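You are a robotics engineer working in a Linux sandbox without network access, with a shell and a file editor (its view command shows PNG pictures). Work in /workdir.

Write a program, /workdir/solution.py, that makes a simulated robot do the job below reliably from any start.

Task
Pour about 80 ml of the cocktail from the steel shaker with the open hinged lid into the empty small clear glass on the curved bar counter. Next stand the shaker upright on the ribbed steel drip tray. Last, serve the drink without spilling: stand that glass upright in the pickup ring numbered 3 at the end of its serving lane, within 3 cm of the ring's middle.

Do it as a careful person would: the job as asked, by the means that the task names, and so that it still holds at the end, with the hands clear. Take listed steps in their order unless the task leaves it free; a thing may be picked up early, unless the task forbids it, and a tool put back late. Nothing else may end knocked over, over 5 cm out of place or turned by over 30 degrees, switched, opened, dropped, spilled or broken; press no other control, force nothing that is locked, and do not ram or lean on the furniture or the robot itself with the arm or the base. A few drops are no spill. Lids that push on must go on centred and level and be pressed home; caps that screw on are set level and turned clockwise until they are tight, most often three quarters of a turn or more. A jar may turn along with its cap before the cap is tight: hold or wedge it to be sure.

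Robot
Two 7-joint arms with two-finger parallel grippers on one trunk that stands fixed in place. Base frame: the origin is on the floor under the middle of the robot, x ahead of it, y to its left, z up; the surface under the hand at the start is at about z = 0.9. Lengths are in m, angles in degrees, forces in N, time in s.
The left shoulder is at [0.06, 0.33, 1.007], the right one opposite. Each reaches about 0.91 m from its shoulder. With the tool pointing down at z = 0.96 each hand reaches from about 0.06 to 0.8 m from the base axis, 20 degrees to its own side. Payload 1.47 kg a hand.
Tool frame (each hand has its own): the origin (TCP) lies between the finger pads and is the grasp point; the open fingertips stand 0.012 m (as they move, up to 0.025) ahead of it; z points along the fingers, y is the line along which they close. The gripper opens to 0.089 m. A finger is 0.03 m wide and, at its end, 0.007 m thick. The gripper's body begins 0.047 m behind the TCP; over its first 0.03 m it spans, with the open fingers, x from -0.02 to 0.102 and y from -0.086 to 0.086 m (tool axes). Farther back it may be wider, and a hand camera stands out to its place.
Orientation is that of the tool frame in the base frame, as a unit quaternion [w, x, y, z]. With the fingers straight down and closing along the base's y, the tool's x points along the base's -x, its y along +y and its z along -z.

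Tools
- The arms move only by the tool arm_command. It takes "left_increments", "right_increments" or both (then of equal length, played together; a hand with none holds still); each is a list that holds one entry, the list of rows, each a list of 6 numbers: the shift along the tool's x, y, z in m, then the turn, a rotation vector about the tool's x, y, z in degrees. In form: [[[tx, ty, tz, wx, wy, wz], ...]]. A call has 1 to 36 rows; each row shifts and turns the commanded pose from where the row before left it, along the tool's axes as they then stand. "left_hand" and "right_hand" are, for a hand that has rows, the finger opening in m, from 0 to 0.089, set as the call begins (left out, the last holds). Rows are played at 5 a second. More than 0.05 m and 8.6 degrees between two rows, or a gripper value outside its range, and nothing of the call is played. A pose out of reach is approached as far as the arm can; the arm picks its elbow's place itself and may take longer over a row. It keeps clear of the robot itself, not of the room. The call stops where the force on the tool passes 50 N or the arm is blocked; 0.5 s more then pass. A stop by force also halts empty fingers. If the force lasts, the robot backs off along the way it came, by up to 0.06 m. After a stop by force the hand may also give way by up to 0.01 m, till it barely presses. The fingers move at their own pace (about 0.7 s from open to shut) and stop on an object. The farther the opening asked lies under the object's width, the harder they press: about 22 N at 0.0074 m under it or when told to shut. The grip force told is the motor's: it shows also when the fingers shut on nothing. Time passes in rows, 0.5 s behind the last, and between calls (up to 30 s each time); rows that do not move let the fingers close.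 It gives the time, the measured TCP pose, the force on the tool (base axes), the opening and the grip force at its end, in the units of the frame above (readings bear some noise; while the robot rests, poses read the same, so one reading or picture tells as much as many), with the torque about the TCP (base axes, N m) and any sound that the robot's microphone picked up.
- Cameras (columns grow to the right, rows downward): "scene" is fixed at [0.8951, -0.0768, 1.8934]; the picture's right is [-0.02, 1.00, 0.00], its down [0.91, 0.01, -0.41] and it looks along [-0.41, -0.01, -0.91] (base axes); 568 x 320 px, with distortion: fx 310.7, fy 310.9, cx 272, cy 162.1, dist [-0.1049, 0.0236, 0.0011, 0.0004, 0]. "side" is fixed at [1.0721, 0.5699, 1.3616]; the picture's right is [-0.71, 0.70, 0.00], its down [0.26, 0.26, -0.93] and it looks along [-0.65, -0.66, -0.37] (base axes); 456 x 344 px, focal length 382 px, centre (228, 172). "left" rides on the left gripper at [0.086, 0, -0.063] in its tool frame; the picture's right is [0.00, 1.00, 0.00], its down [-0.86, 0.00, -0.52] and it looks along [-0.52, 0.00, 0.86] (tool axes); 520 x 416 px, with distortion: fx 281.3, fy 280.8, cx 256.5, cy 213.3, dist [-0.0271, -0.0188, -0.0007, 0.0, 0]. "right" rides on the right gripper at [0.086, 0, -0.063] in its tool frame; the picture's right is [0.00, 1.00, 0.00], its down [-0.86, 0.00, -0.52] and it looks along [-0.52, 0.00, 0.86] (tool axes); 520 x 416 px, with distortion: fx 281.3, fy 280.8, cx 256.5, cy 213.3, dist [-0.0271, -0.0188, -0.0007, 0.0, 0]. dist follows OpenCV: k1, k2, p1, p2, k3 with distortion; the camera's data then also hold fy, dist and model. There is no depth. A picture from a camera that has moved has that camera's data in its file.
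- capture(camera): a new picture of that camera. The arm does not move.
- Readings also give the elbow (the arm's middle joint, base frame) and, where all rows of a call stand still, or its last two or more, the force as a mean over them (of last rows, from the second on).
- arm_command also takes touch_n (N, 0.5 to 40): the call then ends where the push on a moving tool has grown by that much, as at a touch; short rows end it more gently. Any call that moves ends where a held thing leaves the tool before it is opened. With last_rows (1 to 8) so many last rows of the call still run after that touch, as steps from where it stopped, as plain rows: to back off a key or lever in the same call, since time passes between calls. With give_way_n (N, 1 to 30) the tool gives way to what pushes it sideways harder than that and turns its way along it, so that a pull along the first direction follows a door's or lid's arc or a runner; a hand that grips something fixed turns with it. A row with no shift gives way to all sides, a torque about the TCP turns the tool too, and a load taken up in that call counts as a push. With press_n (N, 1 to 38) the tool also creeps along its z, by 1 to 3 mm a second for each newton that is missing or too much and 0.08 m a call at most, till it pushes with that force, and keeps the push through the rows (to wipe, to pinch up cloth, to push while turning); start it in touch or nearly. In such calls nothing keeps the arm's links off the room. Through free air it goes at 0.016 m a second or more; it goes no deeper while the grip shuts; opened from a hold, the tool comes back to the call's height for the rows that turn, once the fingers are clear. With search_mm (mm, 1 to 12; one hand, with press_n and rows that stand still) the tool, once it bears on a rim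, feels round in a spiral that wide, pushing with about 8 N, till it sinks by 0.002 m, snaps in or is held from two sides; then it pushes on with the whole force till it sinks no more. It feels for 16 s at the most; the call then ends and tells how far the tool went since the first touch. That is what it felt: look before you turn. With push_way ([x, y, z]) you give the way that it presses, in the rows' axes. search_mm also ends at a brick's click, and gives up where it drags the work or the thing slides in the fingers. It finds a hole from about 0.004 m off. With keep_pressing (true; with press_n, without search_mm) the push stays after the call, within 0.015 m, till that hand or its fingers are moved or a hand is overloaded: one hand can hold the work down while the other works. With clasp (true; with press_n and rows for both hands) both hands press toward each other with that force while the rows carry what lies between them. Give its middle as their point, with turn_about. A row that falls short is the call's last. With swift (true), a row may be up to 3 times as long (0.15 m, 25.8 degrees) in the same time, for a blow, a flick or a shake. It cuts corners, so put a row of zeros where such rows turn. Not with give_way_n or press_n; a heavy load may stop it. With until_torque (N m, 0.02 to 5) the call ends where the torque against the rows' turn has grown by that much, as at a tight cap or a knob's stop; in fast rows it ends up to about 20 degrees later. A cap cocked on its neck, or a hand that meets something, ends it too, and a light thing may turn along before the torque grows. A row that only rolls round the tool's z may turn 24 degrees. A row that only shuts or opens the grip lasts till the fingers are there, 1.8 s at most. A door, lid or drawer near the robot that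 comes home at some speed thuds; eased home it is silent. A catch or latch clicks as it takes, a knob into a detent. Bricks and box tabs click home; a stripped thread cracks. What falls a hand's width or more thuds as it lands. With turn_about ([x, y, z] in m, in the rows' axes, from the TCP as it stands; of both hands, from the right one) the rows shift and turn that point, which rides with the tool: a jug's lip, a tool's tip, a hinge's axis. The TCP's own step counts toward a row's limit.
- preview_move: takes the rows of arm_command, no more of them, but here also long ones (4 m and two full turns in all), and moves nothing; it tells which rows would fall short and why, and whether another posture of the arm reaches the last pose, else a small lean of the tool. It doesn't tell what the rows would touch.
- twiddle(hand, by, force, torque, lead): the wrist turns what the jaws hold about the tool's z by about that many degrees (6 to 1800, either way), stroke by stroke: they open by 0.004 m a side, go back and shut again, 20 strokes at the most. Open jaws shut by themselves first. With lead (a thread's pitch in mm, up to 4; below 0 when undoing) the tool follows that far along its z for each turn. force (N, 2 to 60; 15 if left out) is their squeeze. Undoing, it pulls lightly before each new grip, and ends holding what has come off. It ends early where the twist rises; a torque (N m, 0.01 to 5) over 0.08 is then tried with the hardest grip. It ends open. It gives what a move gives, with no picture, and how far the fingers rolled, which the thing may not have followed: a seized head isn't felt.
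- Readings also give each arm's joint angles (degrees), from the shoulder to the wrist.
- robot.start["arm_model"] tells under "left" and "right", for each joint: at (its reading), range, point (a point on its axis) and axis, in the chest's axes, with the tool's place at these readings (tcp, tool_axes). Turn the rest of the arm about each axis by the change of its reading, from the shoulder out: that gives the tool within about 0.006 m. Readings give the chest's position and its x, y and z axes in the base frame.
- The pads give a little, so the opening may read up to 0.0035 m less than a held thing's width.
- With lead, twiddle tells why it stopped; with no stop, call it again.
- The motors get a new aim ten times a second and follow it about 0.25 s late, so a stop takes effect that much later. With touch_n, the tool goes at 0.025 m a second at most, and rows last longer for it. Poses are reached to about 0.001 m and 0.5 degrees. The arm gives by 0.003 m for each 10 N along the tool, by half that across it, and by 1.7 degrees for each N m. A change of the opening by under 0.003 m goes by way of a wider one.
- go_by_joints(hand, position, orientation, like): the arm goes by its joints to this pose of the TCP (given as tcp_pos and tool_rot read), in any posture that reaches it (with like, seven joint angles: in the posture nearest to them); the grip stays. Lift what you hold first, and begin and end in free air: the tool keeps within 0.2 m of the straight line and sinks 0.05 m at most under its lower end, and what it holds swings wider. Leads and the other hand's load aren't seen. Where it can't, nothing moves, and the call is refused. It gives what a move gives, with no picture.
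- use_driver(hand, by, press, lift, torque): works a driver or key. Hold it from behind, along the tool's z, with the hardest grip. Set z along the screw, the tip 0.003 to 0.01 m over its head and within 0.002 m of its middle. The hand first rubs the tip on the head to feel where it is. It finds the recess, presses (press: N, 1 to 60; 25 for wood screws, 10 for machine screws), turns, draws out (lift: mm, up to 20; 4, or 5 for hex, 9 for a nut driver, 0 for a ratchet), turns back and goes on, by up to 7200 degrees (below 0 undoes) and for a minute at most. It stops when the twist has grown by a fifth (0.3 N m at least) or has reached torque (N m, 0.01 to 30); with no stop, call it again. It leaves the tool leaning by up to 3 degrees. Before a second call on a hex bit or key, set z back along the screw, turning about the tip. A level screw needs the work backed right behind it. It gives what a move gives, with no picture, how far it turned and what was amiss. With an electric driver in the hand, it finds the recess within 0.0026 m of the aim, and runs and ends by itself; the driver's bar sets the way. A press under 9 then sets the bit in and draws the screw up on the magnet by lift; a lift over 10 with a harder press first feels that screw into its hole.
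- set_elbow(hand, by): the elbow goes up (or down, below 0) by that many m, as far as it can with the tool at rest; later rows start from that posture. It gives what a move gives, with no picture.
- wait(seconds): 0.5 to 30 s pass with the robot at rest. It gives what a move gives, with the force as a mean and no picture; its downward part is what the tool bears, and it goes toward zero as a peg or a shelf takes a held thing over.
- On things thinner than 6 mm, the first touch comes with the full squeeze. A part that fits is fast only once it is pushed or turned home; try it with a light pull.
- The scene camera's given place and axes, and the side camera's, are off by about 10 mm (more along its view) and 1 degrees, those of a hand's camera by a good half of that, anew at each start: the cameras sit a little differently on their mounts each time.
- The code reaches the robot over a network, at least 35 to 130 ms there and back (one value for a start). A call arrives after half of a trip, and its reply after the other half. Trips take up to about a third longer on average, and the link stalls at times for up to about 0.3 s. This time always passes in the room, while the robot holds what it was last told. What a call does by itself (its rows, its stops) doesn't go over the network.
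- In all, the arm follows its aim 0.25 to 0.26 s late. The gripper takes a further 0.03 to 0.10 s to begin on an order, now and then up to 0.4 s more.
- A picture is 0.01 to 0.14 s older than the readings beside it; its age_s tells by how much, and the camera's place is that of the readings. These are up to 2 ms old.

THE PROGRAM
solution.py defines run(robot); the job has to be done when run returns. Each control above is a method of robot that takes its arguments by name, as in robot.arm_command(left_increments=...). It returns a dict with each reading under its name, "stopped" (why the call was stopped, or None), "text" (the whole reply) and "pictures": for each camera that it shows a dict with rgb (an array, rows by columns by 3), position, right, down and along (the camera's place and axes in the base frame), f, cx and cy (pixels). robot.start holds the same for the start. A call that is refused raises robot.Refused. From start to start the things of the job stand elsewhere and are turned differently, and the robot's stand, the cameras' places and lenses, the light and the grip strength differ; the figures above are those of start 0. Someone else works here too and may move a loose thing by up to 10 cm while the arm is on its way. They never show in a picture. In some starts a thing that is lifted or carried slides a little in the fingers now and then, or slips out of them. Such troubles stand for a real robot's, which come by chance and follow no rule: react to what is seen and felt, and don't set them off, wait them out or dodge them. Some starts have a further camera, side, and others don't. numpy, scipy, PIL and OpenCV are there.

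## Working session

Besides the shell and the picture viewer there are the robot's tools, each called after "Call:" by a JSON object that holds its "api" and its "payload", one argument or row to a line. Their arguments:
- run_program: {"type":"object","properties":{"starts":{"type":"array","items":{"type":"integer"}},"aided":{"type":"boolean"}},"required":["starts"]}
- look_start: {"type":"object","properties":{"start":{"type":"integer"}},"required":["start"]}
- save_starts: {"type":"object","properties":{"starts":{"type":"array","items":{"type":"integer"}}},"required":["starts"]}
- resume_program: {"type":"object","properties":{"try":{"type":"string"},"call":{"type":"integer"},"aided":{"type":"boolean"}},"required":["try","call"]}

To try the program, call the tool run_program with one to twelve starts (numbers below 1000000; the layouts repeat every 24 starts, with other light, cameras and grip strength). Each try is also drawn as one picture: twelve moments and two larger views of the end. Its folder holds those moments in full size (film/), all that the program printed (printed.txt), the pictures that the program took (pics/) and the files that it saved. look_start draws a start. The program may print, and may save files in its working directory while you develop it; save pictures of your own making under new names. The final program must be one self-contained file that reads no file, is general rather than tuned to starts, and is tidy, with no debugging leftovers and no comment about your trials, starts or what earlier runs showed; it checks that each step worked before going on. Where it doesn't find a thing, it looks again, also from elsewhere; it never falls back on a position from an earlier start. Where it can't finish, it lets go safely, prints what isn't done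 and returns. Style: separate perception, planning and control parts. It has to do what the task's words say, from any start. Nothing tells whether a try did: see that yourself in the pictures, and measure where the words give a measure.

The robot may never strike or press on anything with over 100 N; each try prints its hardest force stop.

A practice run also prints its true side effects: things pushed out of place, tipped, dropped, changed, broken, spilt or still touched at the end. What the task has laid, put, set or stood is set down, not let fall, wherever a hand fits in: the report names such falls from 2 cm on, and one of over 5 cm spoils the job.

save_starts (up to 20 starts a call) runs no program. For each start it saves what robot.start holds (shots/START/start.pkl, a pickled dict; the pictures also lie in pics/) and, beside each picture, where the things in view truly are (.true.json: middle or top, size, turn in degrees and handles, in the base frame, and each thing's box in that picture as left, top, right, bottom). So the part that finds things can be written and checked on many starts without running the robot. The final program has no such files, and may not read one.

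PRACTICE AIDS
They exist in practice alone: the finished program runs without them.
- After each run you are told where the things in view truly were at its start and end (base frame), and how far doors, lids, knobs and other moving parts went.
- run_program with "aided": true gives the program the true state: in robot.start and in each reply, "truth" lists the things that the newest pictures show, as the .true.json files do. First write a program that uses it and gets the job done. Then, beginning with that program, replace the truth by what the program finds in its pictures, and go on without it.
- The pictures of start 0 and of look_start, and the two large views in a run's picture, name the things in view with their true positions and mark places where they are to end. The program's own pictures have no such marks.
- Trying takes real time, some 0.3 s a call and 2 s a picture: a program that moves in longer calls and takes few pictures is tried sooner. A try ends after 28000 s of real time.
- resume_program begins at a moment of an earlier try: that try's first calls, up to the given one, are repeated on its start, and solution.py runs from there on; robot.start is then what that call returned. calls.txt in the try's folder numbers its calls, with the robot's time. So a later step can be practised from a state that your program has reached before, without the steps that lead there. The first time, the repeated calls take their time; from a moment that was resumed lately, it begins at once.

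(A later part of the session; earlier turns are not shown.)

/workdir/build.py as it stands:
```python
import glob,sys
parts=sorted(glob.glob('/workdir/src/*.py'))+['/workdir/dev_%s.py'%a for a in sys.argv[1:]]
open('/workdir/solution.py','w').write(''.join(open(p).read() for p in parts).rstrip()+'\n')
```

```bash
cd /workdir && cat src/b_kin.py && cat src/d_plan.py | head -250
```

```text
# ======================================================================================
# Kinematics
# ======================================================================================

UPPER_ARM = np.array([0.0525, 0.0, 0.293])
FOREARM = np.array([-0.0775, 0.0, 0.3425])
WRIST_TO_TCP = np.array([-0.076, 0.0, 0.247])
CAMERA_PLACE = np.array([0.086, 0.0, -0.063])
CAMERA_TILT = 31.0              # a hand's camera looks this much lower than the tool points
OPEN_WIDTH = 0.089
# Joint ranges, narrowed where the arm would be stretched out or fold onto the robot.
JOINT_LOW = np.radians([-175, -74, -175, 26, -175, -93, -175])
JOINT_HIGH = np.radians([175, 118, 175, 172, 175, 178, 175])
# Balls (x, y, z, radius) that cover the left arm, link by link; the right arm is its mirror image.
LINK_BALLS = {
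    "upper": [(0, 0, .10, .06), (0, 0, .19, .055)],
    "fore": [(0, -.055, 0, .052), (0, .055, 0, .052), (-.06, 0, 0, .052), (-.0775, 0, .06, .046),
             (-.0775, 0, .12, .046), (-.0775, 0, .175, .046)],
    "strap": [(0, .04, -.125, .038), (0, .07, -.065, .036)],
    "wrist": [(0, -.008, 0, .041), (0, .03, 0, .041), (0, .068, 0, .041), (-.038, 0, .015, .043),
              (-.076, 0, 0, .043), (-.076, 0, .045, .041), (-.076, 0, .09, .041)],
    "tool": [(0, .018, -.125, .039), (0, -.018, -.125, .039), (-.038, 0, -.105, .024),
             (.06, 0, -.093, .012), (.086, 0, -.063, .018),
             (0, .028, -.085, .033), (0, -.028, -.085, .033), (0, .068, -.055, .022),
             (0, -.068, -.055, .022), (0, .06, -.025, .018), (0, -.06, -.025, .018),
             (0, .05, 0, .016), (0, -.05, 0, .016)],
}
BALL_RADII = np.array([ball[3] for balls in LINK_BALLS.values() for ball in balls])
JAW_BALLS = 8                   # the last ones: palm and fingers
HAND_BALLS = len(LINK_BALLS["wrist"]) + len(LINK_BALLS["tool"])


def tool_axes(yaw, pitch):
    """The tool points along yaw, pitched down, with its camera on top."""
    ahead, p = heading(yaw), np.radians(pitch)
    x, z = ahead * np.sin(p) + UP * np.cos(p), ahead * np.cos(p) - UP * np.sin(p)
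    return np.stack([x, np.cross(z, x), z], 1)


def turn_between(a, b):
    """Rotation vector, in a's axes, that leads from pose a to pose b."""
    relative = a[..., :3, :3].swapaxes(-1, -2) @ b[..., :3, :3]
    return Rotation.from_matrix(relative.reshape(-1, 3, 3)).as_rotvec().reshape(relative.shape[:-1])


def blend(a, b, share):
    """Poses part of the way from a to b; share has the shape of the result's leading axes."""
    turn = turn_between(a, b) * share[..., None]
    pose = np.broadcast_to(a, share.shape + (4, 4)).copy()
    step = Rotation.from_rotvec(turn.reshape(-1, 3)).as_matrix().reshape(share.shape + (3, 3))
    pose[..., :3, :3] = a[..., :3, :3] @ step
    pose[..., :3, 3] += (b[..., :3, 3] - a[..., :3, 3]) * share[..., None]
    return pose


def span(a, b, shift, turn):
    """How many steps of at most this shift and turn it takes from pose a to pose b."""
    return np.maximum(np.linalg.norm(b[..., :3, 3] - a[..., :3, 3], axis=-1) / shift,
                      np.degrees(np.linalg.norm(turn_between(a, b), axis=-1)) / turn)


class Arm:
    """One arm's geometry. Postures may be stacked along leading axes."""

    def __init__(self, name, side):
        self.name, self.side = name, side
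        self.shoulder = np.array([0.06, 0.33 * side, 1.007])
        self.sense = np.array([-side, 1, -side, 1, -side, 1, -side], float)

    def links(self, q):
        """Each link's axes and origin."""
        q = np.asarray(q) * self.sense
        swing = about_z(q[..., 0])
        upper = swing @ about_y(q[..., 1]) @ about_z(q[..., 2])
        fore = upper @ about_y(q[..., 3])
        strap = fore @ about_z(q[..., 4])
        wrist = strap @ about_y(q[..., 5])
        elbow = self.shoulder + upper @ UPPER_ARM
        centre = elbow + fore @ FOREARM
        shoulder = np.broadcast_to(self.shoulder, elbow.shape)
        return {"swing": (swing, shoulder), "upper": (upper, shoulder), "fore": (fore, elbow),
                "strap": (strap, centre), "wrist": (wrist, centre),
                "tool": (wrist @ about_z(q[..., 6] + np.pi), centre + wrist @ WRIST_TO_TCP)}

    def pose(self, q):
        pose = np.zeros(np.shape(q)[:-1] + (4, 4))
        pose[..., :3, :3], pose[..., :3, 3] = self.links(q)["tool"]
        pose[..., 3, 3] = 1.0
        return pose

    def balls(self, q):
        links, mirror = self.links(q), [1, self.side, 1]
        return np.concatenate(
            [links[name][1][..., None, :] + (np.array(balls)[:, :3] * mirror) @ links[name][0].swapaxes(-1, -2)
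             for name, balls in LINK_BALLS.items()], -2)

    def follow(self, q, poses):
        """Postures and misses along poses (n, steps, 4, 4), by least joint motion, as the robot goes."""
        postures, misses = [], []
        for k in range(poses.shape[1]):
            for _ in range(2):
                links = self.links(q)
                axes, tcp = links["tool"]
                error = np.hstack([poses[:, k, :3, 3] - tcp,
                                   0.5 * np.cross(axes, poses[:, k, :3, :3], axis=1).sum(2)])
                joints = [("swing", 2), ("swing", 1), ("upper", 2), ("fore", 1), ("strap", 2),
                          ("wrist", 1), ("tool", 2)]
                turn = np.stack([links[n][0][..., i] for n, i in joints], 1) * self.sense[:, None]
                lever = np.stack([tcp - links[n][1] for n, _ in joints], 1)
                jacobian = np.concatenate([np.cross(turn, lever), turn], 2)
                normal = jacobian.swapaxes(1, 2) @ jacobian + 2e-5 * np.eye(6)
                q = q + (jacobian @ np.linalg.solve(normal, error[..., None]))[..., 0]
            postures.append(q)
            misses.append(np.linalg.norm(error[:, :3], axis=1))
        return np.stack(postures, 1), np.stack(misses, 1)

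    def postures(self, pose, rolls):
        """The unflipped postures that reach the pose with these angles of the last joint."""
        roll = np.radians(np.asarray(rolls, float)) * self.sense[6]
        wrist = pose[:3, :3] @ about_z(-roll - np.pi)
        reach = pose[:3, 3] - wrist @ WRIST_TO_TCP - self.shoulder
        a, b = np.linalg.norm(UPPER_ARM), np.linalg.norm(FOREARM)
        bend = ((reach ** 2).sum(1) - a * a - b * b) / (2 * a * b)
        q4 = (np.arccos(np.clip(bend, -1, 1)) + np.arctan2(UPPER_ARM[0], UPPER_ARM[2])
              - np.arctan2(FOREARM[0], FOREARM[2]))
        in_fore = UPPER_ARM @ about_y(q4) + FOREARM
        in_wrist = np.einsum("nji,nj->ni", wrist, reach)
        sine = -in_wrist[:, 1] / (in_fore[:, 0] + 1e-9)
        valid = (np.abs(bend) < 1) & (np.abs(sine) < 1)
        first, found = np.arcsin(np.clip(sine, -1, 1)), []
        for q5 in (first, np.pi - first):
            q6 = (np.arctan2(in_fore[:, 0] * np.cos(q5), in_fore[:, 2])
                  - np.arctan2(in_wrist[:, 0], in_wrist[:, 2]))
            upper = wrist @ about_y(-q6) @ about_z(-q5) @ about_y(-q4)
            for lean in (1, -1):
                q = np.stack([np.arctan2(lean * upper[:, 1, 2], lean * upper[:, 0, 2]),
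                              lean * np.arccos(np.clip(upper[:, 2, 2], -1, 1)),
                              np.arctan2(lean * upper[:, 2, 1], -lean * upper[:, 2, 0]),
                              q4, q5, q6, roll], 1) * self.sense
                q = np.radians(wrapped(np.degrees(q)))
                plain = np.all(np.abs(q[:, [0, 2, 4]]) < np.radians([110, 110, 125]), 1)
                found.append(q[valid & plain & np.all((q > JOINT_LOW) & (q < JOINT_HIGH), 1)])
        return np.vstack(found)


ARMS = {"left": Arm("left", 1), "right": Arm("right", -1)}


def other(arm):
    return ARMS["right" if arm.name == "left" else "left"]


# ======================================================================================
# Planning: candidate ways are played through on the arm model, and the roomiest is taken
# ======================================================================================

LEAST_MARGIN = 0.006            # a way with less room than this is not taken
ENOUGH_MARGIN = 0.014
GOOD_MARGIN = 0.02
AMPLE_MARGIN = 0.03
TALLEST_Z = 1.165               # the top of the shaker's open lid
STANDOFF = 0.08                 # the open hand comes down this far before a thing
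HOVER_Z = 1.23
CARRY_HEIGHT = 0.022
LIFTED_Z = COUNTER_Z + TRAY_HEIGHT / 2 + CARRY_HEIGHT
MOST_TILT = 88.0
# The pouring lip, by tilt: how far it stays short of the glass's middle, and its height.
LIP_TILTS = (0.0, 15.0, 30.0, 45.0, 60.0, 75.0, MOST_TILT)
LIP_SHORT = (0.100, 0.082, 0.062, 0.038, 0.019, 0.013, 0.013)
LIP_HEIGHT = (0.197, 0.190, 0.178, 0.159, 0.135, 0.112, 0.105)


@dataclass(frozen=True)
class Room:
    """What the arms have to keep clear of. A thing in a hand is None here."""
    shaker: np.ndarray = None
    glass: np.ndarray = None
    tray: np.ndarray = None
    other_arm: np.ndarray = None    # balls (x, y, z, radius) of the other arm and its load
    unseen_z: float = COUNTER_Z     # up to this height the counter may bear things not yet seen

    def without(self, vessel):
        return replace(self, **{vessel.name: None})

    def having(self, vessel, pose):
        return replace(self, **{vessel.name: pose})


@dataclass(frozen=True)
class Route:
    """A way for one arm: its first and last posture, its legs by name, its least margin."""
    arm: Arm
    first: np.ndarray
    last: np.ndarray
    grip: np.ndarray = None         # the held thing's pose in the tool frame
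    margin: float = 1.0
    cost: float = 0.0
    legs: dict = field(default_factory=dict)
    pour: "Pour" = None

    @property
    def merit(self):
        return min(self.margin, AMPLE_MARGIN) - self.cost


@dataclass(frozen=True)
class Pour:
    """Tipping the shaker sideways over a glass, about its lip."""
    glass: np.ndarray
    toward: float                   # azimuth to which it tips
    turn: float                     # azimuth of its hinge while it is upright

    def shaker_pose(self, tilt):
        ahead = heading(self.toward)
        tipping = Rotation.from_rotvec(np.cross(UP, ahead) * np.radians(tilt)).as_matrix()
        lip = (self.glass[:3, 3] - ahead * np.interp(tilt, LIP_TILTS, LIP_SHORT)
               + UP * np.interp(tilt, LIP_TILTS, LIP_HEIGHT))
        foot = lip - tipping @ (ahead * SHAKER.rim_radius + UP * SHAKER.height)
        return make_pose(foot, tipping @ about_z(np.radians(self.turn)))


def gap_to_cylinder(points, pose, radius, low, high):
    local = (points - pose[:3, 3]) @ pose[:3, :3]
    out = np.hypot(local[..., 0], local[..., 1]) - radius
    over = np.maximum(local[..., 2] - high, low - local[..., 2])
    return np.hypot(np.maximum(out, 0), np.maximum(over, 0)) + np.minimum(np.maximum(out, over), 0)


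def gap_to_vessel(points, vessel, pose):
    gap = gap_to_cylinder(points, pose, vessel.rim_radius, 0.0, vessel.height)
    if vessel is SHAKER:
        lid = pose @ LID
        gap = np.minimum(gap, gap_to_cylinder(points, lid, LID_RADIUS, -0.003, 0.003))
        for knob in transform(lid, [(-0.049, 0, 0), (0.05, 0, 0)]):
            gap = np.minimum(gap, np.linalg.norm(points - knob, axis=-1) - 0.012)
    return gap


def vessel_balls(vessel):
    """Balls (x, y, z, radius) that cover a vessel, in its own frame."""
    radii = np.linspace(vessel.foot_radius, vessel.rim_radius, 4) + 0.003
    balls = [(0, 0, z, r) for z, r in zip(np.linspace(0.015, vessel.height - 0.012, 4), radii)]
    if vessel is SHAKER:
        balls.append((*LID[:3, 3], LID_RADIUS + 0.008))
    return np.array(balls)


def body_balls(arm, q, vessel=None, grip=None):
    """Centres and radii of the balls of an arm and what it holds."""
    centres, radii = arm.balls(q), BALL_RADII
    if vessel is not None:
        load = vessel_balls(vessel)
        centres = np.concatenate([centres, transform(arm.pose(q) @ grip, load[:, :3])], -2)
        radii = np.r_[radii, load[:, 3]]
    return centres, radii


def room_margin(arm, q, room, load=None, grip=None, near=None):
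    """The least free room at each posture. near is a vessel that the jaws or the load may come to."""
    centres, radii = body_balls(arm, q, load, grip)
    own = len(BALL_RADII)
    links, hand = centres[..., :own, :], centres[..., own - HAND_BALLS:, :]
    gaps = [links[..., 2] - COUNTER_Z - radii[:own],
            np.maximum(links[..., 2] - room.unseen_z, 0.3 - links[..., 0]) - radii[:own],
            np.hypot(centres[..., 0], centres[..., 1]) - 0.05 - radii,
            np.hypot(*np.moveaxis(hand[..., :2] - arm.shoulder[:2], -1, 0)) - 0.08 - radii[own - HAND_BALLS:],
            0.002 * np.degrees(np.minimum(q - JOINT_LOW, JOINT_HIGH - q))]
    if room.tray is not None:
        gaps.append(gap_to_cylinder(links, room.tray, 0.12, -TRAY_HEIGHT, 0.0) - radii[:own])
    for vessel in (SHAKER, GLASS):
        pose = getattr(room, vessel.name)
        if pose is not None:
            gap = gap_to_vessel(centres, vessel, pose) - radii
            if vessel is near:
                gap = gap[..., :own if load else own - JAW_BALLS] + 0.008
            gaps.append(gap)
    if room.other_arm is not None:
        theirs = room.other_arm[:, :3]
        square = (centres ** 2).sum(-1)[..., None] - 2 * centres @ theirs.T + (theirs ** 2).sum(-1)
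        gaps.append((np.sqrt(np.maximum(square, 0)) - room.other_arm[:, 3]).min(-1) - radii - 0.025)
    return np.min([gap.min(-1) for gap in gaps], 0)


def postures_along(arm, first, keys):
    """The postures and misses of an arm that follows key poses (n, keys, 4, 4) from the postures."""
    keys = np.concatenate([arm.pose(first)[:, None], keys], 1)
    poses = []
    for a, b in zip(keys.swapaxes(0, 1)[:-1], keys.swapaxes(0, 1)[1:]):
        steps = max(1, int(np.ceil(span(a, b, 0.025, 6.0).max())))
        poses.append(blend(a[:, None], b[:, None], np.tile(np.arange(1, steps + 1) / steps, (len(a), 1))))
    return arm.follow(first, np.concatenate(poses, 1))


def play_through(arm, first, keys, room, **load):
    """The last postures and the least margins along key poses; wild swings and misses count as tight."""
    q, miss = postures_along(arm, first, keys)
    jump = np.degrees(np.abs(np.diff(np.concatenate([first[:, None], q], 1), axis=1)).max(2))
    margin = np.minimum(room_margin(arm, q, room, **load), np.minimum(0.003 * (25 - jump), 0.06 - 10 * miss))
    return q[:, -1], margin.min(1)


def extend(name, options, room, load=None, near=None):
    """Lengthen routes of one arm by a leg each. options are (route, key poses); the fit ones remain."""
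    if not options:
        return []
    routes = [route for route, _ in options]
    grip = np.array([route.grip for route in routes])[:, None] if load else None
    last, margin = play_through(routes[0].arm, np.array([route.last for route in routes]),
                                np.array([keys for _, keys in options]), room, load=load, grip=grip, near=near)
    return [replace(route, last=q, margin=min(route.margin, m), legs={**route.legs, name: keys})
            for (route, keys), q, m in zip(options, last, margin) if m > LEAST_MARGIN]


def best(routes, count):
    """The best routes, without those that end much like a better one."""
    kept = []
    for route in sorted(routes, key=lambda r: -r.merit):
        if all(np.abs(route.last - k.last).max() > 0.2 or np.abs(route.grip - k.grip).max() > 0.2 for k in kept):
            kept.append(route)
            if len(kept) == count:
                break
    return kept


def grasp_pose(vessel, pose, yaw):
    return make_pose(pose[:3, 3] + UP * vessel.grip_height - heading(yaw) * vessel.grip_short,
                     tool_axes(yaw, vessel.grip_pitch))


def yaw_of(tool):
    return azimuth_of(np.cross(UP, tool[:3, 1]))


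def way_out(tool):
    """Key poses from a grasp back and up to free air."""
    back = shifted(tool, -STANDOFF * heading(yaw_of(tool)))
    return [back, shifted(back, UP * (HOVER_Z - back[2, 3]))]


def within_reach(arm, place):
    return 0.25 < distance(place, arm.shoulder) < 0.91


def plan_pick(arm, vessel, room, shunned, count=16):
    """Routes that begin in free air, in a posture of their own choice, and end at a grasp."""
    pose = getattr(room, vessel.name)
    if not within_reach(arm, pose[:3, 3]):
        return []
    outward, options = azimuth_of(pose[:3, 3] - arm.shoulder), []
    for aside in np.r_[-90:-30:10, -30:31:6, 40:91:10]:
        tool = grasp_pose(vessel, pose, outward + aside)
        if any(span(way_out(tool)[1], hover, 0.02, 11.0) < 1 for hover in shunned):
            continue
        for q in arm.postures(tool, np.arange(-105, 106, 15)):
            cost = 2e-5 * abs(aside) + 4e-5 * np.degrees(abs(q[2]) + 0.5 * abs(q[4]))
            if room_margin(arm, q, room, near=vessel) > LEAST_MARGIN:
                options.append((Route(arm, q, q, np.linalg.inv(tool) @ pose, cost=cost), way_out(tool)))
    backward = extend("out", options, room, near=vessel)
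    return best([replace(r, first=r.last, last=r.first, legs={}) for r in backward], count)


def plan_pick_from(arm, q, vessel, room):
    """Routes to a grasp from above the thing. A swing round it on the way down changes the posture."""
    pose, yaw, options = getattr(room, vessel.name), yaw_of(arm.pose(q)), []
    for aside, swing in product((-12, -6, 0, 6, 12), (-30, -15, 0, 15, 30)):
        tool = grasp_pose(vessel, pose, yaw + aside)
        above = way_out(grasp_pose(vessel, pose, yaw + aside + swing))[1]
        route = Route(arm, q, q, np.linalg.inv(tool) @ pose, cost=1e-4 * (abs(aside) + abs(swing)))
        options.append((route, [above, way_out(tool)[0], tool]))
    return best(extend("in", options, room, near=vessel), 12)


def carry_options(route, goal):
    """Ways to bring a held thing low over the counter to a tool pose: straight, or round a bend."""
    start = route.arm.pose(route.last)
    foot = (start @ route.grip)[2, 3]
    lifted = shifted(start, UP * max(LIFTED_Z - foot, 0.0))
    middle = blend(lifted, goal, np.array(0.5))
    across = heading(azimuth_of(goal[:3, 3] - start[:3, 3]) + 90.0)
    options = [(replace(route, cost=route.cost + 0.02 * abs(bend)), [lifted, shifted(middle, across * bend), goal, goal])
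               for bend in (0.0, -0.1, 0.1, -0.2, 0.2)]
    high = [shifted(pose, UP * 0.085) for pose in (lifted, goal)]
    return options + [(replace(route, cost=route.cost + 0.012), [lifted, *high, goal])]


def turned_for(route, place, aside):
    """The held thing's turn at a place when the hand points that far aside of straight out."""
    tool = route.arm.pose(route.last)
    yaw = azimuth_of(np.asarray(place[:2]) - route.arm.shoulder[:2]) + aside
    return yaw, azimuth_of((tool @ route.grip)[:3, 0]) + yaw - yaw_of(tool)


def asides_at(arm, place):
    reach = distance(place, arm.shoulder)
    return np.linspace(-1, 1, 5) * np.interp(reach, [0.4, 0.6, 0.8, 0.9], [75, 50, 32, 12])


def reachable(arm, tool):
    return len(arm.postures(tool, np.arange(-150, 151, 30))) > 0


def plan_place(routes, vessel, goals, room, count=4):
```

```bash
cd /workdir && cat src/d_plan.py | tail -n +251; python build.py aided rec; ls runs
```

```text
    """Go on from holding a thing to standing it at one of the goals (x, y, z) and leaving it."""
    options, room = [], room.without(vessel)
    for route in routes:
        for rank, goal in enumerate(goals):
            if not within_reach(route.arm, goal):
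                continue
            for aside in asides_at(route.arm, goal):
                turn = turned_for(route, goal, aside)[1]
                tool = standing(goal, turn, goal[2] + CARRY_HEIGHT) @ np.linalg.inv(route.grip)
                if reachable(route.arm, tool):
                    cost = route.cost + 2e-5 * abs(aside) + 0.004 * min(rank, 1)
                    options += carry_options(replace(route, cost=cost), tool)
    carried = best(extend("carry", options, room, load=vessel), 40)
    lowered = extend("lower", [(r, [shifted(r.legs["carry"][-1], -UP * CARRY_HEIGHT)]) for r in carried],
                     room, load=vessel)
    return best(extend("leave", [(r, way_out(r.legs["lower"][0])) for r in lowered], room), count)


def plan_pour(routes, room, count=6):
    """Go on from holding the shaker to pouring, over a side away from the lid, and back upright."""
    options, room, place = [], room.without(SHAKER), room.glass[:3, 3]
    for route in routes:
        for aside in asides_at(route.arm, place):
            yaw, turn = turned_for(route, place, aside)
            for side in (-90.0, 90.0):
                from_hinge = abs(wrapped(yaw + side - turn))
                pour = Pour(room.glass, yaw + side, turn)
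                ends = [pour.shaker_pose(tilt) @ np.linalg.inv(route.grip) for tilt in (0.0, MOST_TILT)]
                if from_hinge > 80.0 and all(reachable(route.arm, tool) for tool in ends):
                    options += carry_options(replace(route, pour=pour, cost=route.cost + 2e-5 * abs(aside)), ends[0])
    ready = best(extend("bring", options, room, load=SHAKER), 60)
    there_and_back = LIP_TILTS[1:] + LIP_TILTS[-2::-1]
    tipping = [(r, [r.pour.shaker_pose(tilt) @ np.linalg.inv(r.grip) for tilt in there_and_back]) for r in ready]
    return best(extend("tip", tipping, room, load=SHAKER, near=GLASS), count)


def ball_list(arm, q, vessel=None, grip=None):
    """Balls (x, y, z, radius) of an arm and its load, over all the given postures."""
    centres, radii = body_balls(arm, q, vessel, grip)
    return np.concatenate([centres, np.broadcast_to(radii[:, None], centres.shape[:-1] + (1,))], -1).reshape(-1, 4)


def plan_transit(arm, q, goal, room):
    """Postures, a short way apart, that lead an empty hand to the goal; None if there is no way."""
    share = np.linspace(0, 1, 61)[:, None]
    bows = np.radians([(swing, lift, 0, fold, 0, wrist, 0)
                       for lift, fold, swing, wrist in product((0, -14, -30), (0, 25, -20), (0, 25, -25), (0, -30, 30))])
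    ways = q + (goal - q) * share + bows[:, None] * np.sin(np.pi * share)
    margins = room_margin(arm, ways, room)
    wanted = np.minimum(margins[:, :1] + 0.3 * share.T, 0.05)
    shortfall = np.maximum(wanted - margins, 0.0)
    choice = int(np.argmin(shortfall.max(1) + shortfall.mean(1) + 0.006 * np.abs(bows).sum(1)))
    if margins[choice].min() < min(LEAST_MARGIN, margins[choice, 0] - 0.003):
        return None
    way, poses = ways[choice], arm.pose(ways[choice])
    strides = np.maximum(np.abs(np.diff(way, axis=0)).max(1) / np.radians(32), span(poses[:-1], poses[1:], 0.3, 40.0))
    length = np.r_[0.0, np.cumsum(strides)]
    marks = np.linspace(0, length[-1], int(np.ceil(length[-1])) + 1)[1:]
    return np.array([np.interp(marks, length, angles) for angles in way.T]).T


def easy_posture(arm, tool):
    options = arm.postures(tool, range(-60, 61, 15))
    options = options[room_margin(arm, options, Room()) > GOOD_MARGIN] if len(options) else options
    return min(options, key=lambda q: np.abs(q[[0, 2, 4, 6]]).sum(), default=None)


def parked(arm):
    return easy_posture(arm, make_pose([0.42, 0.62 * arm.side, 1.3], tool_axes(25.0 * arm.side, 35.0)))


def view_pose(target, yaw, down, reach):
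    """The tool pose at which the hand's camera looks at the target from that far."""
    axes = tool_axes(yaw, down + 6.0 - CAMERA_TILT)
    eye = target - reach * (heading(yaw) * np.cos(np.radians(down)) - UP * np.sin(np.radians(down)))
    return make_pose(eye - axes @ CAMERA_PLACE, axes)


def hidden_share(eye, points, balls):
    """The share of the points that the balls hide from the eye."""
    rays, offsets = points - eye, balls[:, :3] - eye
    along = np.clip(rays @ offsets.T / (rays ** 2).sum(1)[:, None], 0.0, 1.0)
    gaps = np.linalg.norm(along[..., None] * rays[:, None] - offsets, axis=-1) - balls[:, 3]
    return float((gaps.min(1) < 0).mean())


def plan_looks(arm, q, points, room, screens):
    """Postures at different places, best first, from which a hand sees the points past the screening balls."""
    target, options, eyes = points.mean(0), [], []
    outward = azimuth_of(target - arm.shoulder)
    for aside, down, reach in product(range(-90, 91, 22), (35, 48, 61), (0.26, 0.34, 0.44, 0.56)):
        tool = view_pose(target, outward + aside, down, reach)
        eye = transform(tool, [CAMERA_PLACE])[0]
        if tool[2, 3] > 1.06:
            cost = hidden_share(eye, points, screens) + reach + 0.004 * abs(down - 48)
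            for posture in arm.postures(tool, (-80, -50, -15, 15, 50, 80)):
                effort = np.abs(posture - q).max() + 0.5 * np.abs(posture[[2, 4]]).sum()
                options.append((cost + 0.05 * effort, posture, eye))
    for _, posture, eye in sorted(options, key=lambda option: option[0]):
        if all(np.linalg.norm(eye - e) > 0.1 for e in eyes) and room_margin(arm, posture, room) > AMPLE_MARGIN:
            eyes.append(eye)
            yield posture


def outline_points(thing, pose):
    ring = np.array([heading(a) for a in range(0, 360, 60)])
    if thing is TRAY:
        return transform(pose, ring * 0.08)
    return transform(pose, np.vstack([ring * thing.foot_radius, ring * thing.rim_radius + UP * thing.height]))


def tray_overlap(room, place):
    """How far a place lies inside the tray's edge; below zero outside of it."""
    return float(np.min(np.array(TRAY_SIZE) / 2 - np.abs(transform(np.linalg.inv(room.tray), [place])[0, :2])))


def tray_goals(tray):
    """Where the shaker may stand on the tray, the middle first."""
    offsets = [(0, 0), (0.025, 0.015), (0.025, -0.015), (-0.025, 0.015), (-0.025, -0.015)]
    return transform(tray, [(x, y, 0.0) for x, y in offsets])


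def is_free(spot, room, rings, vessel, elbow_room):
    """Whether a vessel may stand there for a while: off the tray and the rings, away from the other."""
    neighbour = room.glass if vessel is SHAKER else room.shaker
    return (tray_overlap(room, spot) < -elbow_room / 2 and distance(spot, neighbour[:3, 3]) > elbow_room
            and all(distance(spot, ring) > 0.09 for ring in rings))


def free_spots(room, rings, vessel, near):
    spots = [np.array([x, y, COUNTER_Z]) for x in np.arange(0.56, 0.81, 0.06) for y in np.arange(-0.24, 0.37, 0.06)]
    return sorted((spot for spot in spots if is_free(spot, room, rings, vessel, 0.16)),
                  key=lambda spot: distance(spot, near))


@dataclass(frozen=True)
class Step:
    """Pick a vessel up, pour from it if so told, and stand it at one of the goals."""
    vessel: Vessel
    route: Route
    goals: np.ndarray
    pours: bool = False

    @property
    def to_tray(self):
        return self.goals[0][2] > COUNTER_Z + TRAY_HEIGHT / 2

    def outcome(self, room):
        return room.having(self.vessel, self.route.legs["lower"][0] @ self.route.grip)


def continue_step(routes, vessel, goals, room, pours):
    """Go on from a grasp to the end of the step."""
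    if pours:
        routes = plan_pour(routes, room)
    found = plan_place(routes, vessel, goals[:1], room)
    if len(goals) > 1 and not (found and found[0].margin > GOOD_MARGIN):
        found = plan_place(routes, vessel, goals, room)
    return found


class Planner:
    """Chooses arms and steps. Where one step can't do it, a vessel is first stood elsewhere."""

    def __init__(self, rings, ring):
        self.rings, self.ring, self.picks, self.shunned = rings, ring, {}, []

    def shun(self, step):
        """Don't try this way to the vessel again."""
        self.shunned.append(step.route.arm.pose(step.route.first))
        self.picks.clear()

    def step(self, room, vessel, goals, pours=False):
        routes = []
        for arm in ARMS.values():
            if within_reach(arm, goals[0]) and (not pours or within_reach(arm, room.glass[:3, 3])):
                key = (arm.name, vessel.name, room.shaker.tobytes(), room.glass.tobytes())
                if key not in self.picks:
                    self.picks[key] = plan_pick(arm, vessel, room, self.shunned)
                routes += continue_step(self.picks[key], vessel, goals, room, pours)
        return [Step(vessel, max(routes, key=lambda r: r.merit), goals, pours)] if routes else []

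    def with_detour(self, room, direct, detours):
        """The direct steps if they are roomy, else the best of a few with a detour before them."""
        def chains():
            yield direct(room)
            for vessel, near in detours:
                for spot in free_spots(room, self.rings, vessel, near)[:10]:
                    first = self.step(room, vessel, spot[None])
                    rest = first and direct(first[0].outcome(room))
                    yield rest and first + rest

        def margin(chain):
            return min(step.route.margin for step in chain) - 0.004 * len(chain)

        found = []
        for chain in filter(None, chains()):
            found.append(chain)
            if min(step.route.margin for step in chain) > ENOUGH_MARGIN or len(found) == 4:
                break
        return max(found, key=margin, default=[])

    def serve_at_once(self, room):
        return self.step(room, GLASS, self.ring[None])

    def pour_at_once(self, room):
        if distance(room.glass[:3, 3], self.ring) < 0.06:
            return []
        pour = self.step(room, SHAKER, tray_goals(room.tray), pours=True)
        serve = pour and self.serve_at_once(pour[0].outcome(room))
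        return serve and pour + serve

    def pouring(self, room):
        return self.with_detour(room, self.pour_at_once, [(GLASS, (0.68, 0.04)), (SHAKER, (0.62, 0.25))])

    def stowing(self, room):
        return self.with_detour(room, lambda room: self.step(room, SHAKER, tray_goals(room.tray)),
                                [(SHAKER, (0.62, 0.0))])

    def serving(self, room):
        return self.with_detour(room, self.serve_at_once, [(GLASS, (0.68, 0.04))])
003_start14
004_start8
005_start8
006_start10
007_start10
008_start16
009_start43
009_start48
009_start53
009_start56
010_start48
011_start48
```

Call:
{"api": "run_program", "payload": {
  "starts": [96,97,98,99,100,102,103,104,107,108,115,117],
  "aided": true
}}

```text
start 96: the program ran to its end; ended at 541 s after 211 calls; force stops 0; side effects: none; picture: runs/012_start96/film.png
truly, at the start (base frame, m): steel shaker middle [0.503, 0.182, 0.983], turned 95.0 degrees; small glass middle [0.669, -0.293, 0.943], turned 104.0 degrees; steel drip tray top [0.51, -0.231, 0.91], turned -90.0 degrees; third pickup spot top [0.792, 0.124, 0.9], turned 174.0 degrees; shaker lid middle [0.432, 0.176, 1.112], turned to 115.2 degrees (shut 0.0, open 120.0)
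truly, at the end (base frame, m): steel shaker middle [0.511, -0.234, 0.994], turned 71.0 degrees; small glass middle [0.792, 0.124, 0.943], turned 141.0 degrees; steel drip tray top [0.51, -0.231, 0.91], turned -90.0 degrees; third pickup spot top [0.792, 0.124, 0.9], turned 174.0 degrees; shaker lid middle [0.452, -0.214, 1.126], turned to 104.9 degrees (shut 0.0, open 120.0)
truly, parts that move: shaker lid turns from 0 (shut) to 120 (open) degrees: 115.2 at the start, 104.9 to 120 on the way, 104.9 at the end
t=31 call 26 step glass right  [0.68 0.06 0.9 ] m 0.028
t=86 call 54 step shaker right pours [ 0.51  -0.231  0.911] m 0.020
Setback: the shaker has slid in the fingers.
t=187 call 89 step shaker right pours [ 0.51  -0.231  0.911] m 0.020
Setback: the shaker has slid in the fingers.
t=239 call 117 step shaker right pours [ 0.51  -0.231  0.911] m 0.019
  gauge w0 363: expected 42, weighed 20 -> 21
  gauge w0 363: expected 52, weighed 44 -> 46
  gauge w0 363: expected 64, weighed 66 -> 65
  gauge w0 363: expected 80, weighed 93 -> 86
t=484 call 176 step glass left  [0.792 0.124 0.9  ] m 0.044
Done: 86 ml served.
sim 541 s, real 1362 s, cpu 43 s, 212 calls

start 97: the program ran to its end; ended at 310 s after 127 calls; force stops 0; side effects: none; picture: runs/012_start97/film.png
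truly, at the start (base frame, m): steel shaker middle [0.521, 0.205, 0.983], turned 160.0 degrees; small glass middle [0.842, 0.098, 0.943], turned -1.0 degrees; steel drip tray top [0.51, -0.126, 0.91], turned -90.0 degrees; third pickup spot top [0.792, -0.026, 0.9], turned 174.0 degrees; shaker lid middle [0.497, 0.138, 1.112], turned to 115.2 degrees (shut 0.0, open 120.0); steel drip tray middle [0.51, -0.126, 0.905], turned -90.0 degrees
truly, at the end (base frame, m): steel shaker middle [0.508, -0.124, 0.994], turned -173.0 degrees; small glass middle [0.792, -0.027, 0.943], turned -10.0 degrees; steel drip tray top [0.51, -0.126, 0.91], turned -90.0 degrees; third pickup spot top [0.792, -0.026, 0.9], turned 174.0 degrees
truly, parts that move: shaker lid turns from 0 (shut) to 120 (open) degrees: 115.2 at the start, 114.9 to 116.3 on the way, 114.9 at the end
t=28 call 26 step shaker left pours [ 0.51  -0.126  0.911] m 0.020
  gauge w0 362: expected 42, weighed 32 -> 33
  gauge w0 362: expected 58, weighed 77 -> 72
  gauge w0 361: expected 80, weighed 84 -> 82
t=254 call 92 step glass left  [ 0.792 -0.026  0.9  ] m 0.044
Done: 82 ml served.
sim 310 s, real 923 s, cpu 11 s, 128 calls

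start 98: the program ran to its end; ended at 303 s after 122 calls; force stops 0; side effects: none; picture: runs/012_start98/film.png
truly, at the start (base frame, m): steel shaker middle [0.508, 0.352, 0.983], turned 120.0 degrees; small glass middle [0.674, 0.263, 0.943], turned 98.0 degrees; steel drip tray top [0.51, -0.068, 0.91], turned -90.0 degrees; third pickup spot top [0.792, 0.124, 0.9], turned 174.0 degrees; shaker lid middle [0.447, 0.316, 1.112], turned to 115.2 degrees (shut 0.0, open 120.0); steel drip tray middle [0.51, -0.068, 0.905], turned -90.0 degrees
truly, at the end (base frame, m): steel shaker middle [0.515, -0.069, 0.994], turned 26.0 degrees; small glass middle [0.789, 0.124, 0.943], turned 88.0 degrees; steel drip tray top [0.51, -0.068, 0.91], turned -90.0 degrees; third pickup spot top [0.792, 0.124, 0.9], turned 174.0 degrees
truly, parts that move: shaker lid turns from 0 (shut) to 120 (open) degrees: 115.2 at the start, 110.8 to 116.4 on the way, 110.8 at the end
t=30 call 26 step shaker right pours [ 0.51  -0.068  0.911] m 0.020
  gauge w0 365: expected 42, weighed 22 -> 24
  gauge w0 365: expected 53, weighed 60 -> 58
  gauge w0 365: expected 80, weighed 84 -> 82
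t=246 call 89 step glass left  [0.792 0.124 0.9  ] m 0.040
Done: 82 ml served.
sim 303 s, real 918 s, cpu 11 s, 123 calls

start 99: the program ran to its end; ended at 367 s after 147 calls; force stops 0; side effects: none; picture: runs/012_start99/film.png
truly, at the start (base frame, m): steel shaker middle [0.666, 0.153, 0.983], turned -108.0 degrees; small glass middle [0.538, -0.083, 0.943], turned -171.0 degrees; steel drip tray top [0.42, -0.26, 0.91], turned -90.0 degrees; third pickup spot top [0.792, 0.024, 0.9], turned 174.0 degrees; steel drip tray middle [0.42, -0.26, 0.905], turned -90.0 degrees
truly, at the end (base frame, m): steel shaker middle [0.42, -0.26, 0.994], turned -150.0 degrees; small glass middle [0.791, 0.023, 0.943], turned -153.0 degrees; steel drip tray top [0.42, -0.26, 0.91], turned -90.0 degrees; third pickup spot top [0.792, 0.024, 0.9], turned 174.0 degrees; shaker lid middle [0.455, -0.323, 1.122], turned to 117.0 degrees (shut 0.0, open 120.0)
truly, parts that move: shaker lid turns from 0 (shut) to 120 (open) degrees: 115.2 at the start, 115.2 to 117 on the way, 117 at the end
t=30 call 26 step glass left  [ 0.68 -0.06  0.9 ] m 0.041
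t=95 call 58 step shaker left pours [ 0.42  -0.26   0.911] m 0.020
  gauge w0 361: expected 42, weighed 35 -> 36
  gauge w0 360: expected 59, weighed 73 -> 69
  gauge w0 360: expected 80, weighed 84 -> 82
JOINTS off 103 [-88.  75. 105.  69.  -7. 118. -80.] [ -2. -15. -18.   1.  15.  -1. -13.]
t=308 call 113 step glass left  [0.792 0.024 0.9  ] m 0.044
JOINTS off 118 [ 32.  -1.  -0. 106.  -0.  15.   0.] [ 14.  -0. -14.  -0.  -2.   0.   2.]
Done: 82 ml served.
sim 367 s, real 965 s, cpu 30 s, 148 calls

start 100: the program ran to its end; ended at 302 s after 124 calls; force stops 0; side effects: none; picture: runs/012_start100/film.png
truly, at the start (base frame, m): steel shaker middle [0.697, 0.004, 0.983], turned -123.0 degrees; small glass middle [0.851, -0.048, 0.943], turned 3.0 degrees; steel drip tray top [0.51, -0.334, 0.91], turned -90.0 degrees; third pickup spot top [0.792, 0.024, 0.9], turned 174.0 degrees; steel drip tray middle [0.51, -0.334, 0.905], turned -90.0 degrees
truly, at the end (base frame, m): steel shaker middle [0.51, -0.334, 0.994], turned -152.0 degrees; small glass middle [0.793, 0.023, 0.943], turned 10.0 degrees; third pickup spot top [0.792, 0.024, 0.9], turned 174.0 degrees; shaker lid middle [0.544, -0.397, 1.122], turned to 116.7 degrees (shut 0.0, open 120.0)
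truly, parts that move: shaker lid turns from 0 (shut) to 120 (open) degrees: 115.2 at the start, 115.2 to 116.7 on the way, 116.7 at the end
t=28 call 27 step shaker left pours [ 0.51  -0.334  0.911] m 0.018
  gauge w0 358: expected 42, weighed 43 -> 43
  gauge w0 358: expected 62, weighed 65 -> 64
  gauge w0 358: expected 80, weighed 87 -> 83
t=242 call 87 step glass right  [0.792 0.024 0.9  ] m 0.031
Done: 83 ml served.
sim 302 s, real 879 s, cpu 15 s, 125 calls

start 102: the program ran to its end; ended at 309 s after 126 calls; force stops 0; side effects: none; picture: runs/012_start102/film.png
truly, at the start (base frame, m): steel shaker middle [0.774, 0.449, 0.983], turned 124.0 degrees; small glass middle [0.914, 0.221, 0.943], turned 118.0 degrees; steel drip tray top [0.504, 0.14, 0.91], turned -90.0 degrees; third pickup spot top [0.742, 0.424, 0.9], turned 174.0 degrees; steel drip tray middle [0.504, 0.14, 0.905], turned -90.0 degrees
truly, at the end (base frame, m): steel shaker middle [0.505, 0.14, 0.994], turned 87.0 degrees; small glass middle [0.743, 0.426, 0.943], turned 133.0 degrees; steel drip tray top [0.504, 0.14, 0.91], turned -90.0 degrees; third pickup spot top [0.742, 0.424, 0.9], turned 174.0 degrees
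truly, parts that move: shaker lid turns from 0 (shut) to 120 (open) degrees: 115.2 at the start, 113.5 to 115.9 on the way, 113.7 at the end; third lane pusher slides from 0 (shut) to 515 (open) mm: 0 at the start, 0 to 0 on the way, 0 at the end; fourth lane pusher slides from 0 (shut) to 498 (open) mm: 0 at the start, 0 to 0 on the way, 0 at the end
t=28 call 26 step shaker left pours [0.504 0.14  0.911] m 0.020
JOINTS off 33 [-90.  57. 100.  97. -11.  28. -47.] [ 34. -46. -68.  -5.  85.  25. -46.]
Setback: the arm has no way on with the shaker.
t=44 call 36 step shaker left pours [0.504 0.14  0.911] m 0.020
JOINTS off 38 [-70.  65.  96.  60.  -7.  64. -62.] [  2. -15. -23.  -0.  29.   2. -13.]
  gauge w0 359: expected 42, weighed 48 -> 48
  gauge w0 359: expected 64, weighed 57 -> 60
  gauge w0 359: expected 80, weighed 101 -> 91
t=251 call 92 step glass left  [0.742 0.424 0.9  ] m 0.039
Done: 91 ml served.
sim 309 s, real 861 s, cpu 12 s, 127 calls

start 103: the program ran to its end; ended at 362 s after 159 calls; force stops 0; side effects: none; picture: runs/012_start103/film.png
truly, at the start (base frame, m): steel shaker middle [0.799, -0.088, 0.983], turned 143.0 degrees; small glass middle [0.924, -0.221, 0.943], turned 35.0 degrees; steel drip tray top [0.56, -0.344, 0.91], turned -90.0 degrees; third pickup spot top [0.842, 0.024, 0.9], turned 174.0 degrees
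truly, at the end (base frame, m): steel shaker middle [0.56, -0.344, 0.994], turned 179.0 degrees; small glass middle [0.842, 0.024, 0.943], turned 76.0 degrees; steel drip tray top [0.56, -0.344, 0.91], turned -90.0 degrees; third pickup spot top [0.842, 0.024, 0.9], turned 174.0 degrees; shaker lid middle [0.559, -0.407, 1.126], turned to 106.2 degrees (shut 0.0, open 120.0)
truly, parts that move: shaker lid turns from 0 (shut) to 120 (open) degrees: 115.2 at the start, 106.2 to 115.2 on the way, 106.2 at the end
t=28 call 26 step shaker right pours [ 0.56  -0.344  0.911] m 0.020
STOP 35 _p>approach>move stopped in row 4 (right hand): the force on the tool changed by as much as was asked; the commanded pose now lies on the row's line, as far along as the tool got
Setback: the right hand did not arrive: stopped in row 4 (right hand): the force on the tool changed by as much as was asked; the commanded pose now lies on the row's line, as far along as the tool got.
t=48 call 38 step shaker right pours [ 0.56  -0.344  0.911] m 0.020
STOP 44 _p>approach>move stopped in row 5 (right hand): the force on the tool changed by as much as was asked; the commanded pose now lies on the row's line, as far along as the tool got
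Setback: the right hand did not arrive: stopped in row 5 (right hand): the force on the tool changed by as much as was asked; the commanded pose now lies on the row's line, as far along as the tool got.
t=62 call 47 step shaker right pours [ 0.56  -0.344  0.911] m 0.020
STOP 53 _p>approach>move stopped in row 5 (right hand): the force on the tool changed by as much as was asked; the commanded pose now lies on the row's line, as far along as the tool got
Setback: the right hand did not arrive: stopped in row 5 (right hand): the force on the tool changed by as much as was asked; the commanded pose now lies on the row's line, as far along as the tool got.
t=76 call 56 step shaker right pours [ 0.56  -0.344  0.911] m 0.020
STOP 62 _p>approach>move stopped in row 5 (right hand): the force on the tool changed by as much as was asked; the commanded pose now lies on the row's line, as far along as the tool got
Setback: the right hand did not arrive: stopped in row 5 (right hand): the force on the tool changed by as much as was asked; the commanded pose now lies on the row's line, as far along as the tool got.
t=90 call 65 step shaker right pours [ 0.56  -0.344  0.911] m 0.020
  gauge w0 364: expected 42, weighed 34 -> 35
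  gauge w0 364: expected 58, weighed 73 -> 68
  gauge w0 364: expected 80, weighed 82 -> 81
t=298 call 121 step glass right  [0.842 0.024 0.9  ] m 0.020
Done: 81 ml served.
sim 362 s, real 974 s, cpu 22 s, 160 calls

start 104: the program ran to its end; ended at 522 s after 208 calls; force stops 0; side effects: none; picture: runs/012_start104/film.png
truly, at the start (base frame, m): steel shaker middle [0.935, 0.169, 0.983], turned 121.0 degrees; small glass middle [0.91, -0.15, 0.943], turned 70.0 degrees; steel drip tray top [0.708, -0.06, 0.91], turned -90.0 degrees; third pickup spot top [0.842, 0.224, 0.9], turned 174.0 degrees
truly, at the end (base frame, m): steel shaker middle [0.708, -0.06, 0.994], turned 111.0 degrees; small glass middle [0.842, 0.223, 0.943], turned 99.0 degrees; steel drip tray top [0.708, -0.06, 0.91], turned -90.0 degrees; third pickup spot top [0.842, 0.224, 0.9], turned 174.0 degrees
truly, parts that move: shaker lid turns from 0 (shut) to 120 (open) degrees: 115.2 at the start, 107.9 to 115.5 on the way, 107.9 at the end
t=28 call 26 step glass right  [0.68 0.18 0.9 ] m 0.033
t=88 call 55 step shaker left pours [ 0.708 -0.06   0.911] m 0.011
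JOINTS off 60 [-27.  47.  58.  62.   4.  19. -44.] [ 13.  -8. -25.  -3.  35.   5. -19.]
Setback: the arm has no way on with the shaker.
t=146 call 83 step glass left  [0.74 0.12 0.9 ] m 0.035
t=211 call 112 step shaker left pours [ 0.708 -0.06   0.911] m 0.011
STOP 119 _p>approach>move stopped in row 5 (left hand): the force on the tool changed by as much as was asked; the commanded pose now lies on the row's line, as far along as the tool got
Setback: the left hand did not arrive: stopped in row 5 (left hand): the force on the tool changed by as much as was asked; the commanded pose now lies on the row's line, as far along as the tool got.
t=249 call 122 step shaker left pours [ 0.708 -0.06   0.911] m 0.011
  gauge w0 364: expected 42, weighed 46 -> 45
  gauge w0 364: expected 63, weighed 63 -> 63
  gauge w0 364: expected 80, weighed 78 -> 79
t=469 call 177 step glass left  [0.842 0.224 0.9  ] m 0.037
Done: 79 ml served.
sim 522 s, real 1203 s, cpu 94 s, 209 calls

start 107: the program ran to its end; ended at 356 s after 151 calls; force stops 0; side effects: none; picture: runs/012_start107/film.png
truly, at the start (base frame, m): steel shaker middle [0.573, 0.159, 0.983], turned 118.0 degrees; small glass middle [0.745, -0.33, 0.943], turned -17.0 degrees; steel drip tray top [0.51, -0.176, 0.91], turned -90.0 degrees; third pickup spot top [0.792, 0.074, 0.9], turned 174.0 degrees; shaker lid middle [0.51, 0.126, 1.112], turned to 115.2 degrees (shut 0.0, open 120.0); steel drip tray middle [0.51, -0.176, 0.905], turned -90.0 degrees
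truly, at the end (base frame, m): steel shaker middle [0.51, -0.174, 0.994], turned 118.0 degrees; small glass middle [0.792, 0.073, 0.943], turned 19.0 degrees; steel drip tray top [0.51, -0.176, 0.91], turned -90.0 degrees; third pickup spot top [0.792, 0.074, 0.9], turned 174.0 degrees; shaker lid middle [0.448, -0.206, 1.123], turned to 114.1 degrees (shut 0.0, open 120.0)
truly, parts that move: shaker lid turns from 0 (shut) to 120 (open) degrees: 115.2 at the start, 113.9 to 116.3 on the way, 114.1 at the end
t=27 call 26 step glass right  [0.68 0.   0.9 ] m 0.042
t=79 call 54 step shaker left pours [ 0.51  -0.176  0.911] m 0.020
  gauge w0 362: expected 42, weighed 33 -> 34
  gauge w0 362: expected 58, weighed 65 -> 63
  gauge w0 362: expected 80, weighed 77 -> 79
t=297 call 117 step glass left  [0.792 0.074 0.9  ] m 0.044
Done: 79 ml served.
sim 356 s, real 953 s, cpu 23 s, 152 calls

start 108: the program ran to its end; ended at 389 s after 167 calls; force stops 0; side effects: none; picture: runs/012_start108/film.png
truly, at the start (base frame, m): steel shaker middle [0.793, -0.012, 0.983], turned 22.0 degrees; small glass middle [0.775, -0.267, 0.943], turned -102.0 degrees; steel drip tray top [0.612, -0.21, 0.91], turned -90.0 degrees; third pickup spot top [0.792, 0.074, 0.9], turned 174.0 degrees; shaker lid middle [0.767, 0.054, 1.112], turned to 115.2 degrees (shut 0.0, open 120.0)
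truly, at the end (base frame, m): steel shaker middle [0.608, -0.21, 0.994], turned -18.0 degrees; small glass middle [0.792, 0.074, 0.943], turned -67.0 degrees; steel drip tray top [0.612, -0.21, 0.91], turned -90.0 degrees; third pickup spot top [0.792, 0.074, 0.9], turned 174.0 degrees
truly, parts that move: shaker lid turns from 0 (shut) to 120 (open) degrees: 115.2 at the start, 114 to 116.5 on the way, 114.3 at the end
t=28 call 27 step glass right  [0.62 0.06 0.9 ] m 0.033
Setback: the glass has been moved.
t=58 call 43 step glass right  [0.62 0.06 0.9 ] m 0.034
JOINTS off 43 [ -1.  -1.  -0. 106.  -0.  15.   0.] [ 18.  -0. -18.  -0.  -1.   0.   1.]
t=109 call 70 step shaker right pours [ 0.612 -0.21   0.911] m 0.020
JOINTS off 70 [ 23.   2.  13. 104. -46.  21.  47.] [ 20.  -0. -21.   0.   1.  -1.  -1.]
  gauge w0 363: expected 42, weighed 32 -> 33
  gauge w0 363: expected 58, weighed 70 -> 67
  gauge w0 363: expected 80, weighed 78 -> 79
JOINTS off 121 [-67.  69.  96.  96.   8.  61. -80.] [  0. -17. -12.  -1.  22.   5. -14.]
t=328 call 131 step glass left  [0.792 0.074 0.9  ] m 0.041
Done: 79 ml served.
sim 389 s, real 956 s, cpu 34 s, 168 calls

start 115: the program ran to its end; ended at 8 s after 6 calls; force stops 0; side effects: none; picture: runs/012_start115/film.png
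truly, at the start (base frame, m): steel shaker middle [0.415, 0.298, 0.983], turned -177.0 degrees; small glass middle [0.708, -0.092, 0.943], turned 163.0 degrees; steel drip tray top [0.454, -0.16, 0.91], turned -90.0 degrees; third pickup spot top [0.792, 0.124, 0.9], turned 174.0 degrees; shaker lid middle [0.419, 0.228, 1.112], turned to 114.7 degrees (shut 0.0, open 120.0); steel drip tray middle [0.454, -0.16, 0.905], turned -90.0 degrees
truly, at the end (base frame, m): steel shaker middle [0.415, 0.298, 0.983], turned -177.0 degrees; small glass middle [0.708, -0.092, 0.943], turned 163.0 degrees; steel drip tray top [0.454, -0.16, 0.91], turned -90.0 degrees; third pickup spot top [0.792, 0.124, 0.9], turned 174.0 degrees; steel drip tray middle [0.454, -0.16, 0.905], turned -90.0 degrees; shaker lid middle [0.419, 0.228, 1.112], turned to 114.7 degrees (shut 0.0, open 120.0)
truly, parts that move: shaker lid turns from 0 (shut) to 120 (open) degrees: 114.7 at the start, 114.7 to 114.7 on the way, 114.7 at the end
Stopped: the right arm has no free way.
Traceback (most recent call last):
  File "solution.py", line 1340, in run
    try: _run(r)
         ~~~~^^^
  File "solution.py", line 1278, in run
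    job.park(hand)
    ~~~~~~~~^^^^^^
  File "solution.py", line 1039, in park
    self.transit(hand, parked(hand.arm))
    ~~~~~~~~~~~~^^^^^^^^^^^^^^^^^^^^^^^^
  File "solution.py", line 1036, in transit
    raise NoWay(f"the {hand.name} arm has no free way")
<run_path>.NoWay: the right arm has no free way
sim 8 s, real 15 s, cpu 1 s, 7 calls

start 117: the program ran to its end; ended at 359 s after 153 calls; force stops 0; side effects: none; picture: runs/012_start117/film.png
truly, at the start (base frame, m): steel shaker middle [0.641, 0.167, 0.983], turned 136.0 degrees; small glass middle [0.884, -0.15, 0.943], turned 119.0 degrees; steel drip tray top [0.51, -0.282, 0.91], turned -90.0 degrees; third pickup spot top [0.792, 0.074, 0.9], turned 174.0 degrees; shaker lid middle [0.592, 0.116, 1.112], turned to 115.2 degrees (shut 0.0, open 120.0)
truly, at the end (base frame, m): steel shaker middle [0.511, -0.283, 0.994], turned 105.0 degrees; small glass middle [0.791, 0.074, 0.943], turned 163.0 degrees; steel drip tray top [0.51, -0.282, 0.91], turned -90.0 degrees; third pickup spot top [0.792, 0.074, 0.9], turned 174.0 degrees; shaker lid middle [0.442, -0.302, 1.123], turned to 114.6 degrees (shut 0.0, open 120.0)
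truly, parts that move: shaker lid turns from 0 (shut) to 120 (open) degrees: 115.2 at the start, 114.6 to 116.8 on the way, 114.6 at the end
t=31 call 27 step glass right  [0.68 0.   0.9 ] m 0.044
t=84 call 56 step shaker left pours [ 0.51  -0.282  0.911] m 0.020
  gauge w0 360: expected 42, weighed 41 -> 41
  gauge w0 360: expected 61, weighed 61 -> 61
  gauge w0 360: expected 80, weighed 94 -> 87
t=302 call 118 step glass left  [0.792 0.074 0.9  ] m 0.044
Done: 87 ml served.
sim 359 s, real 1145 s, cpu 18 s, 154 calls
```

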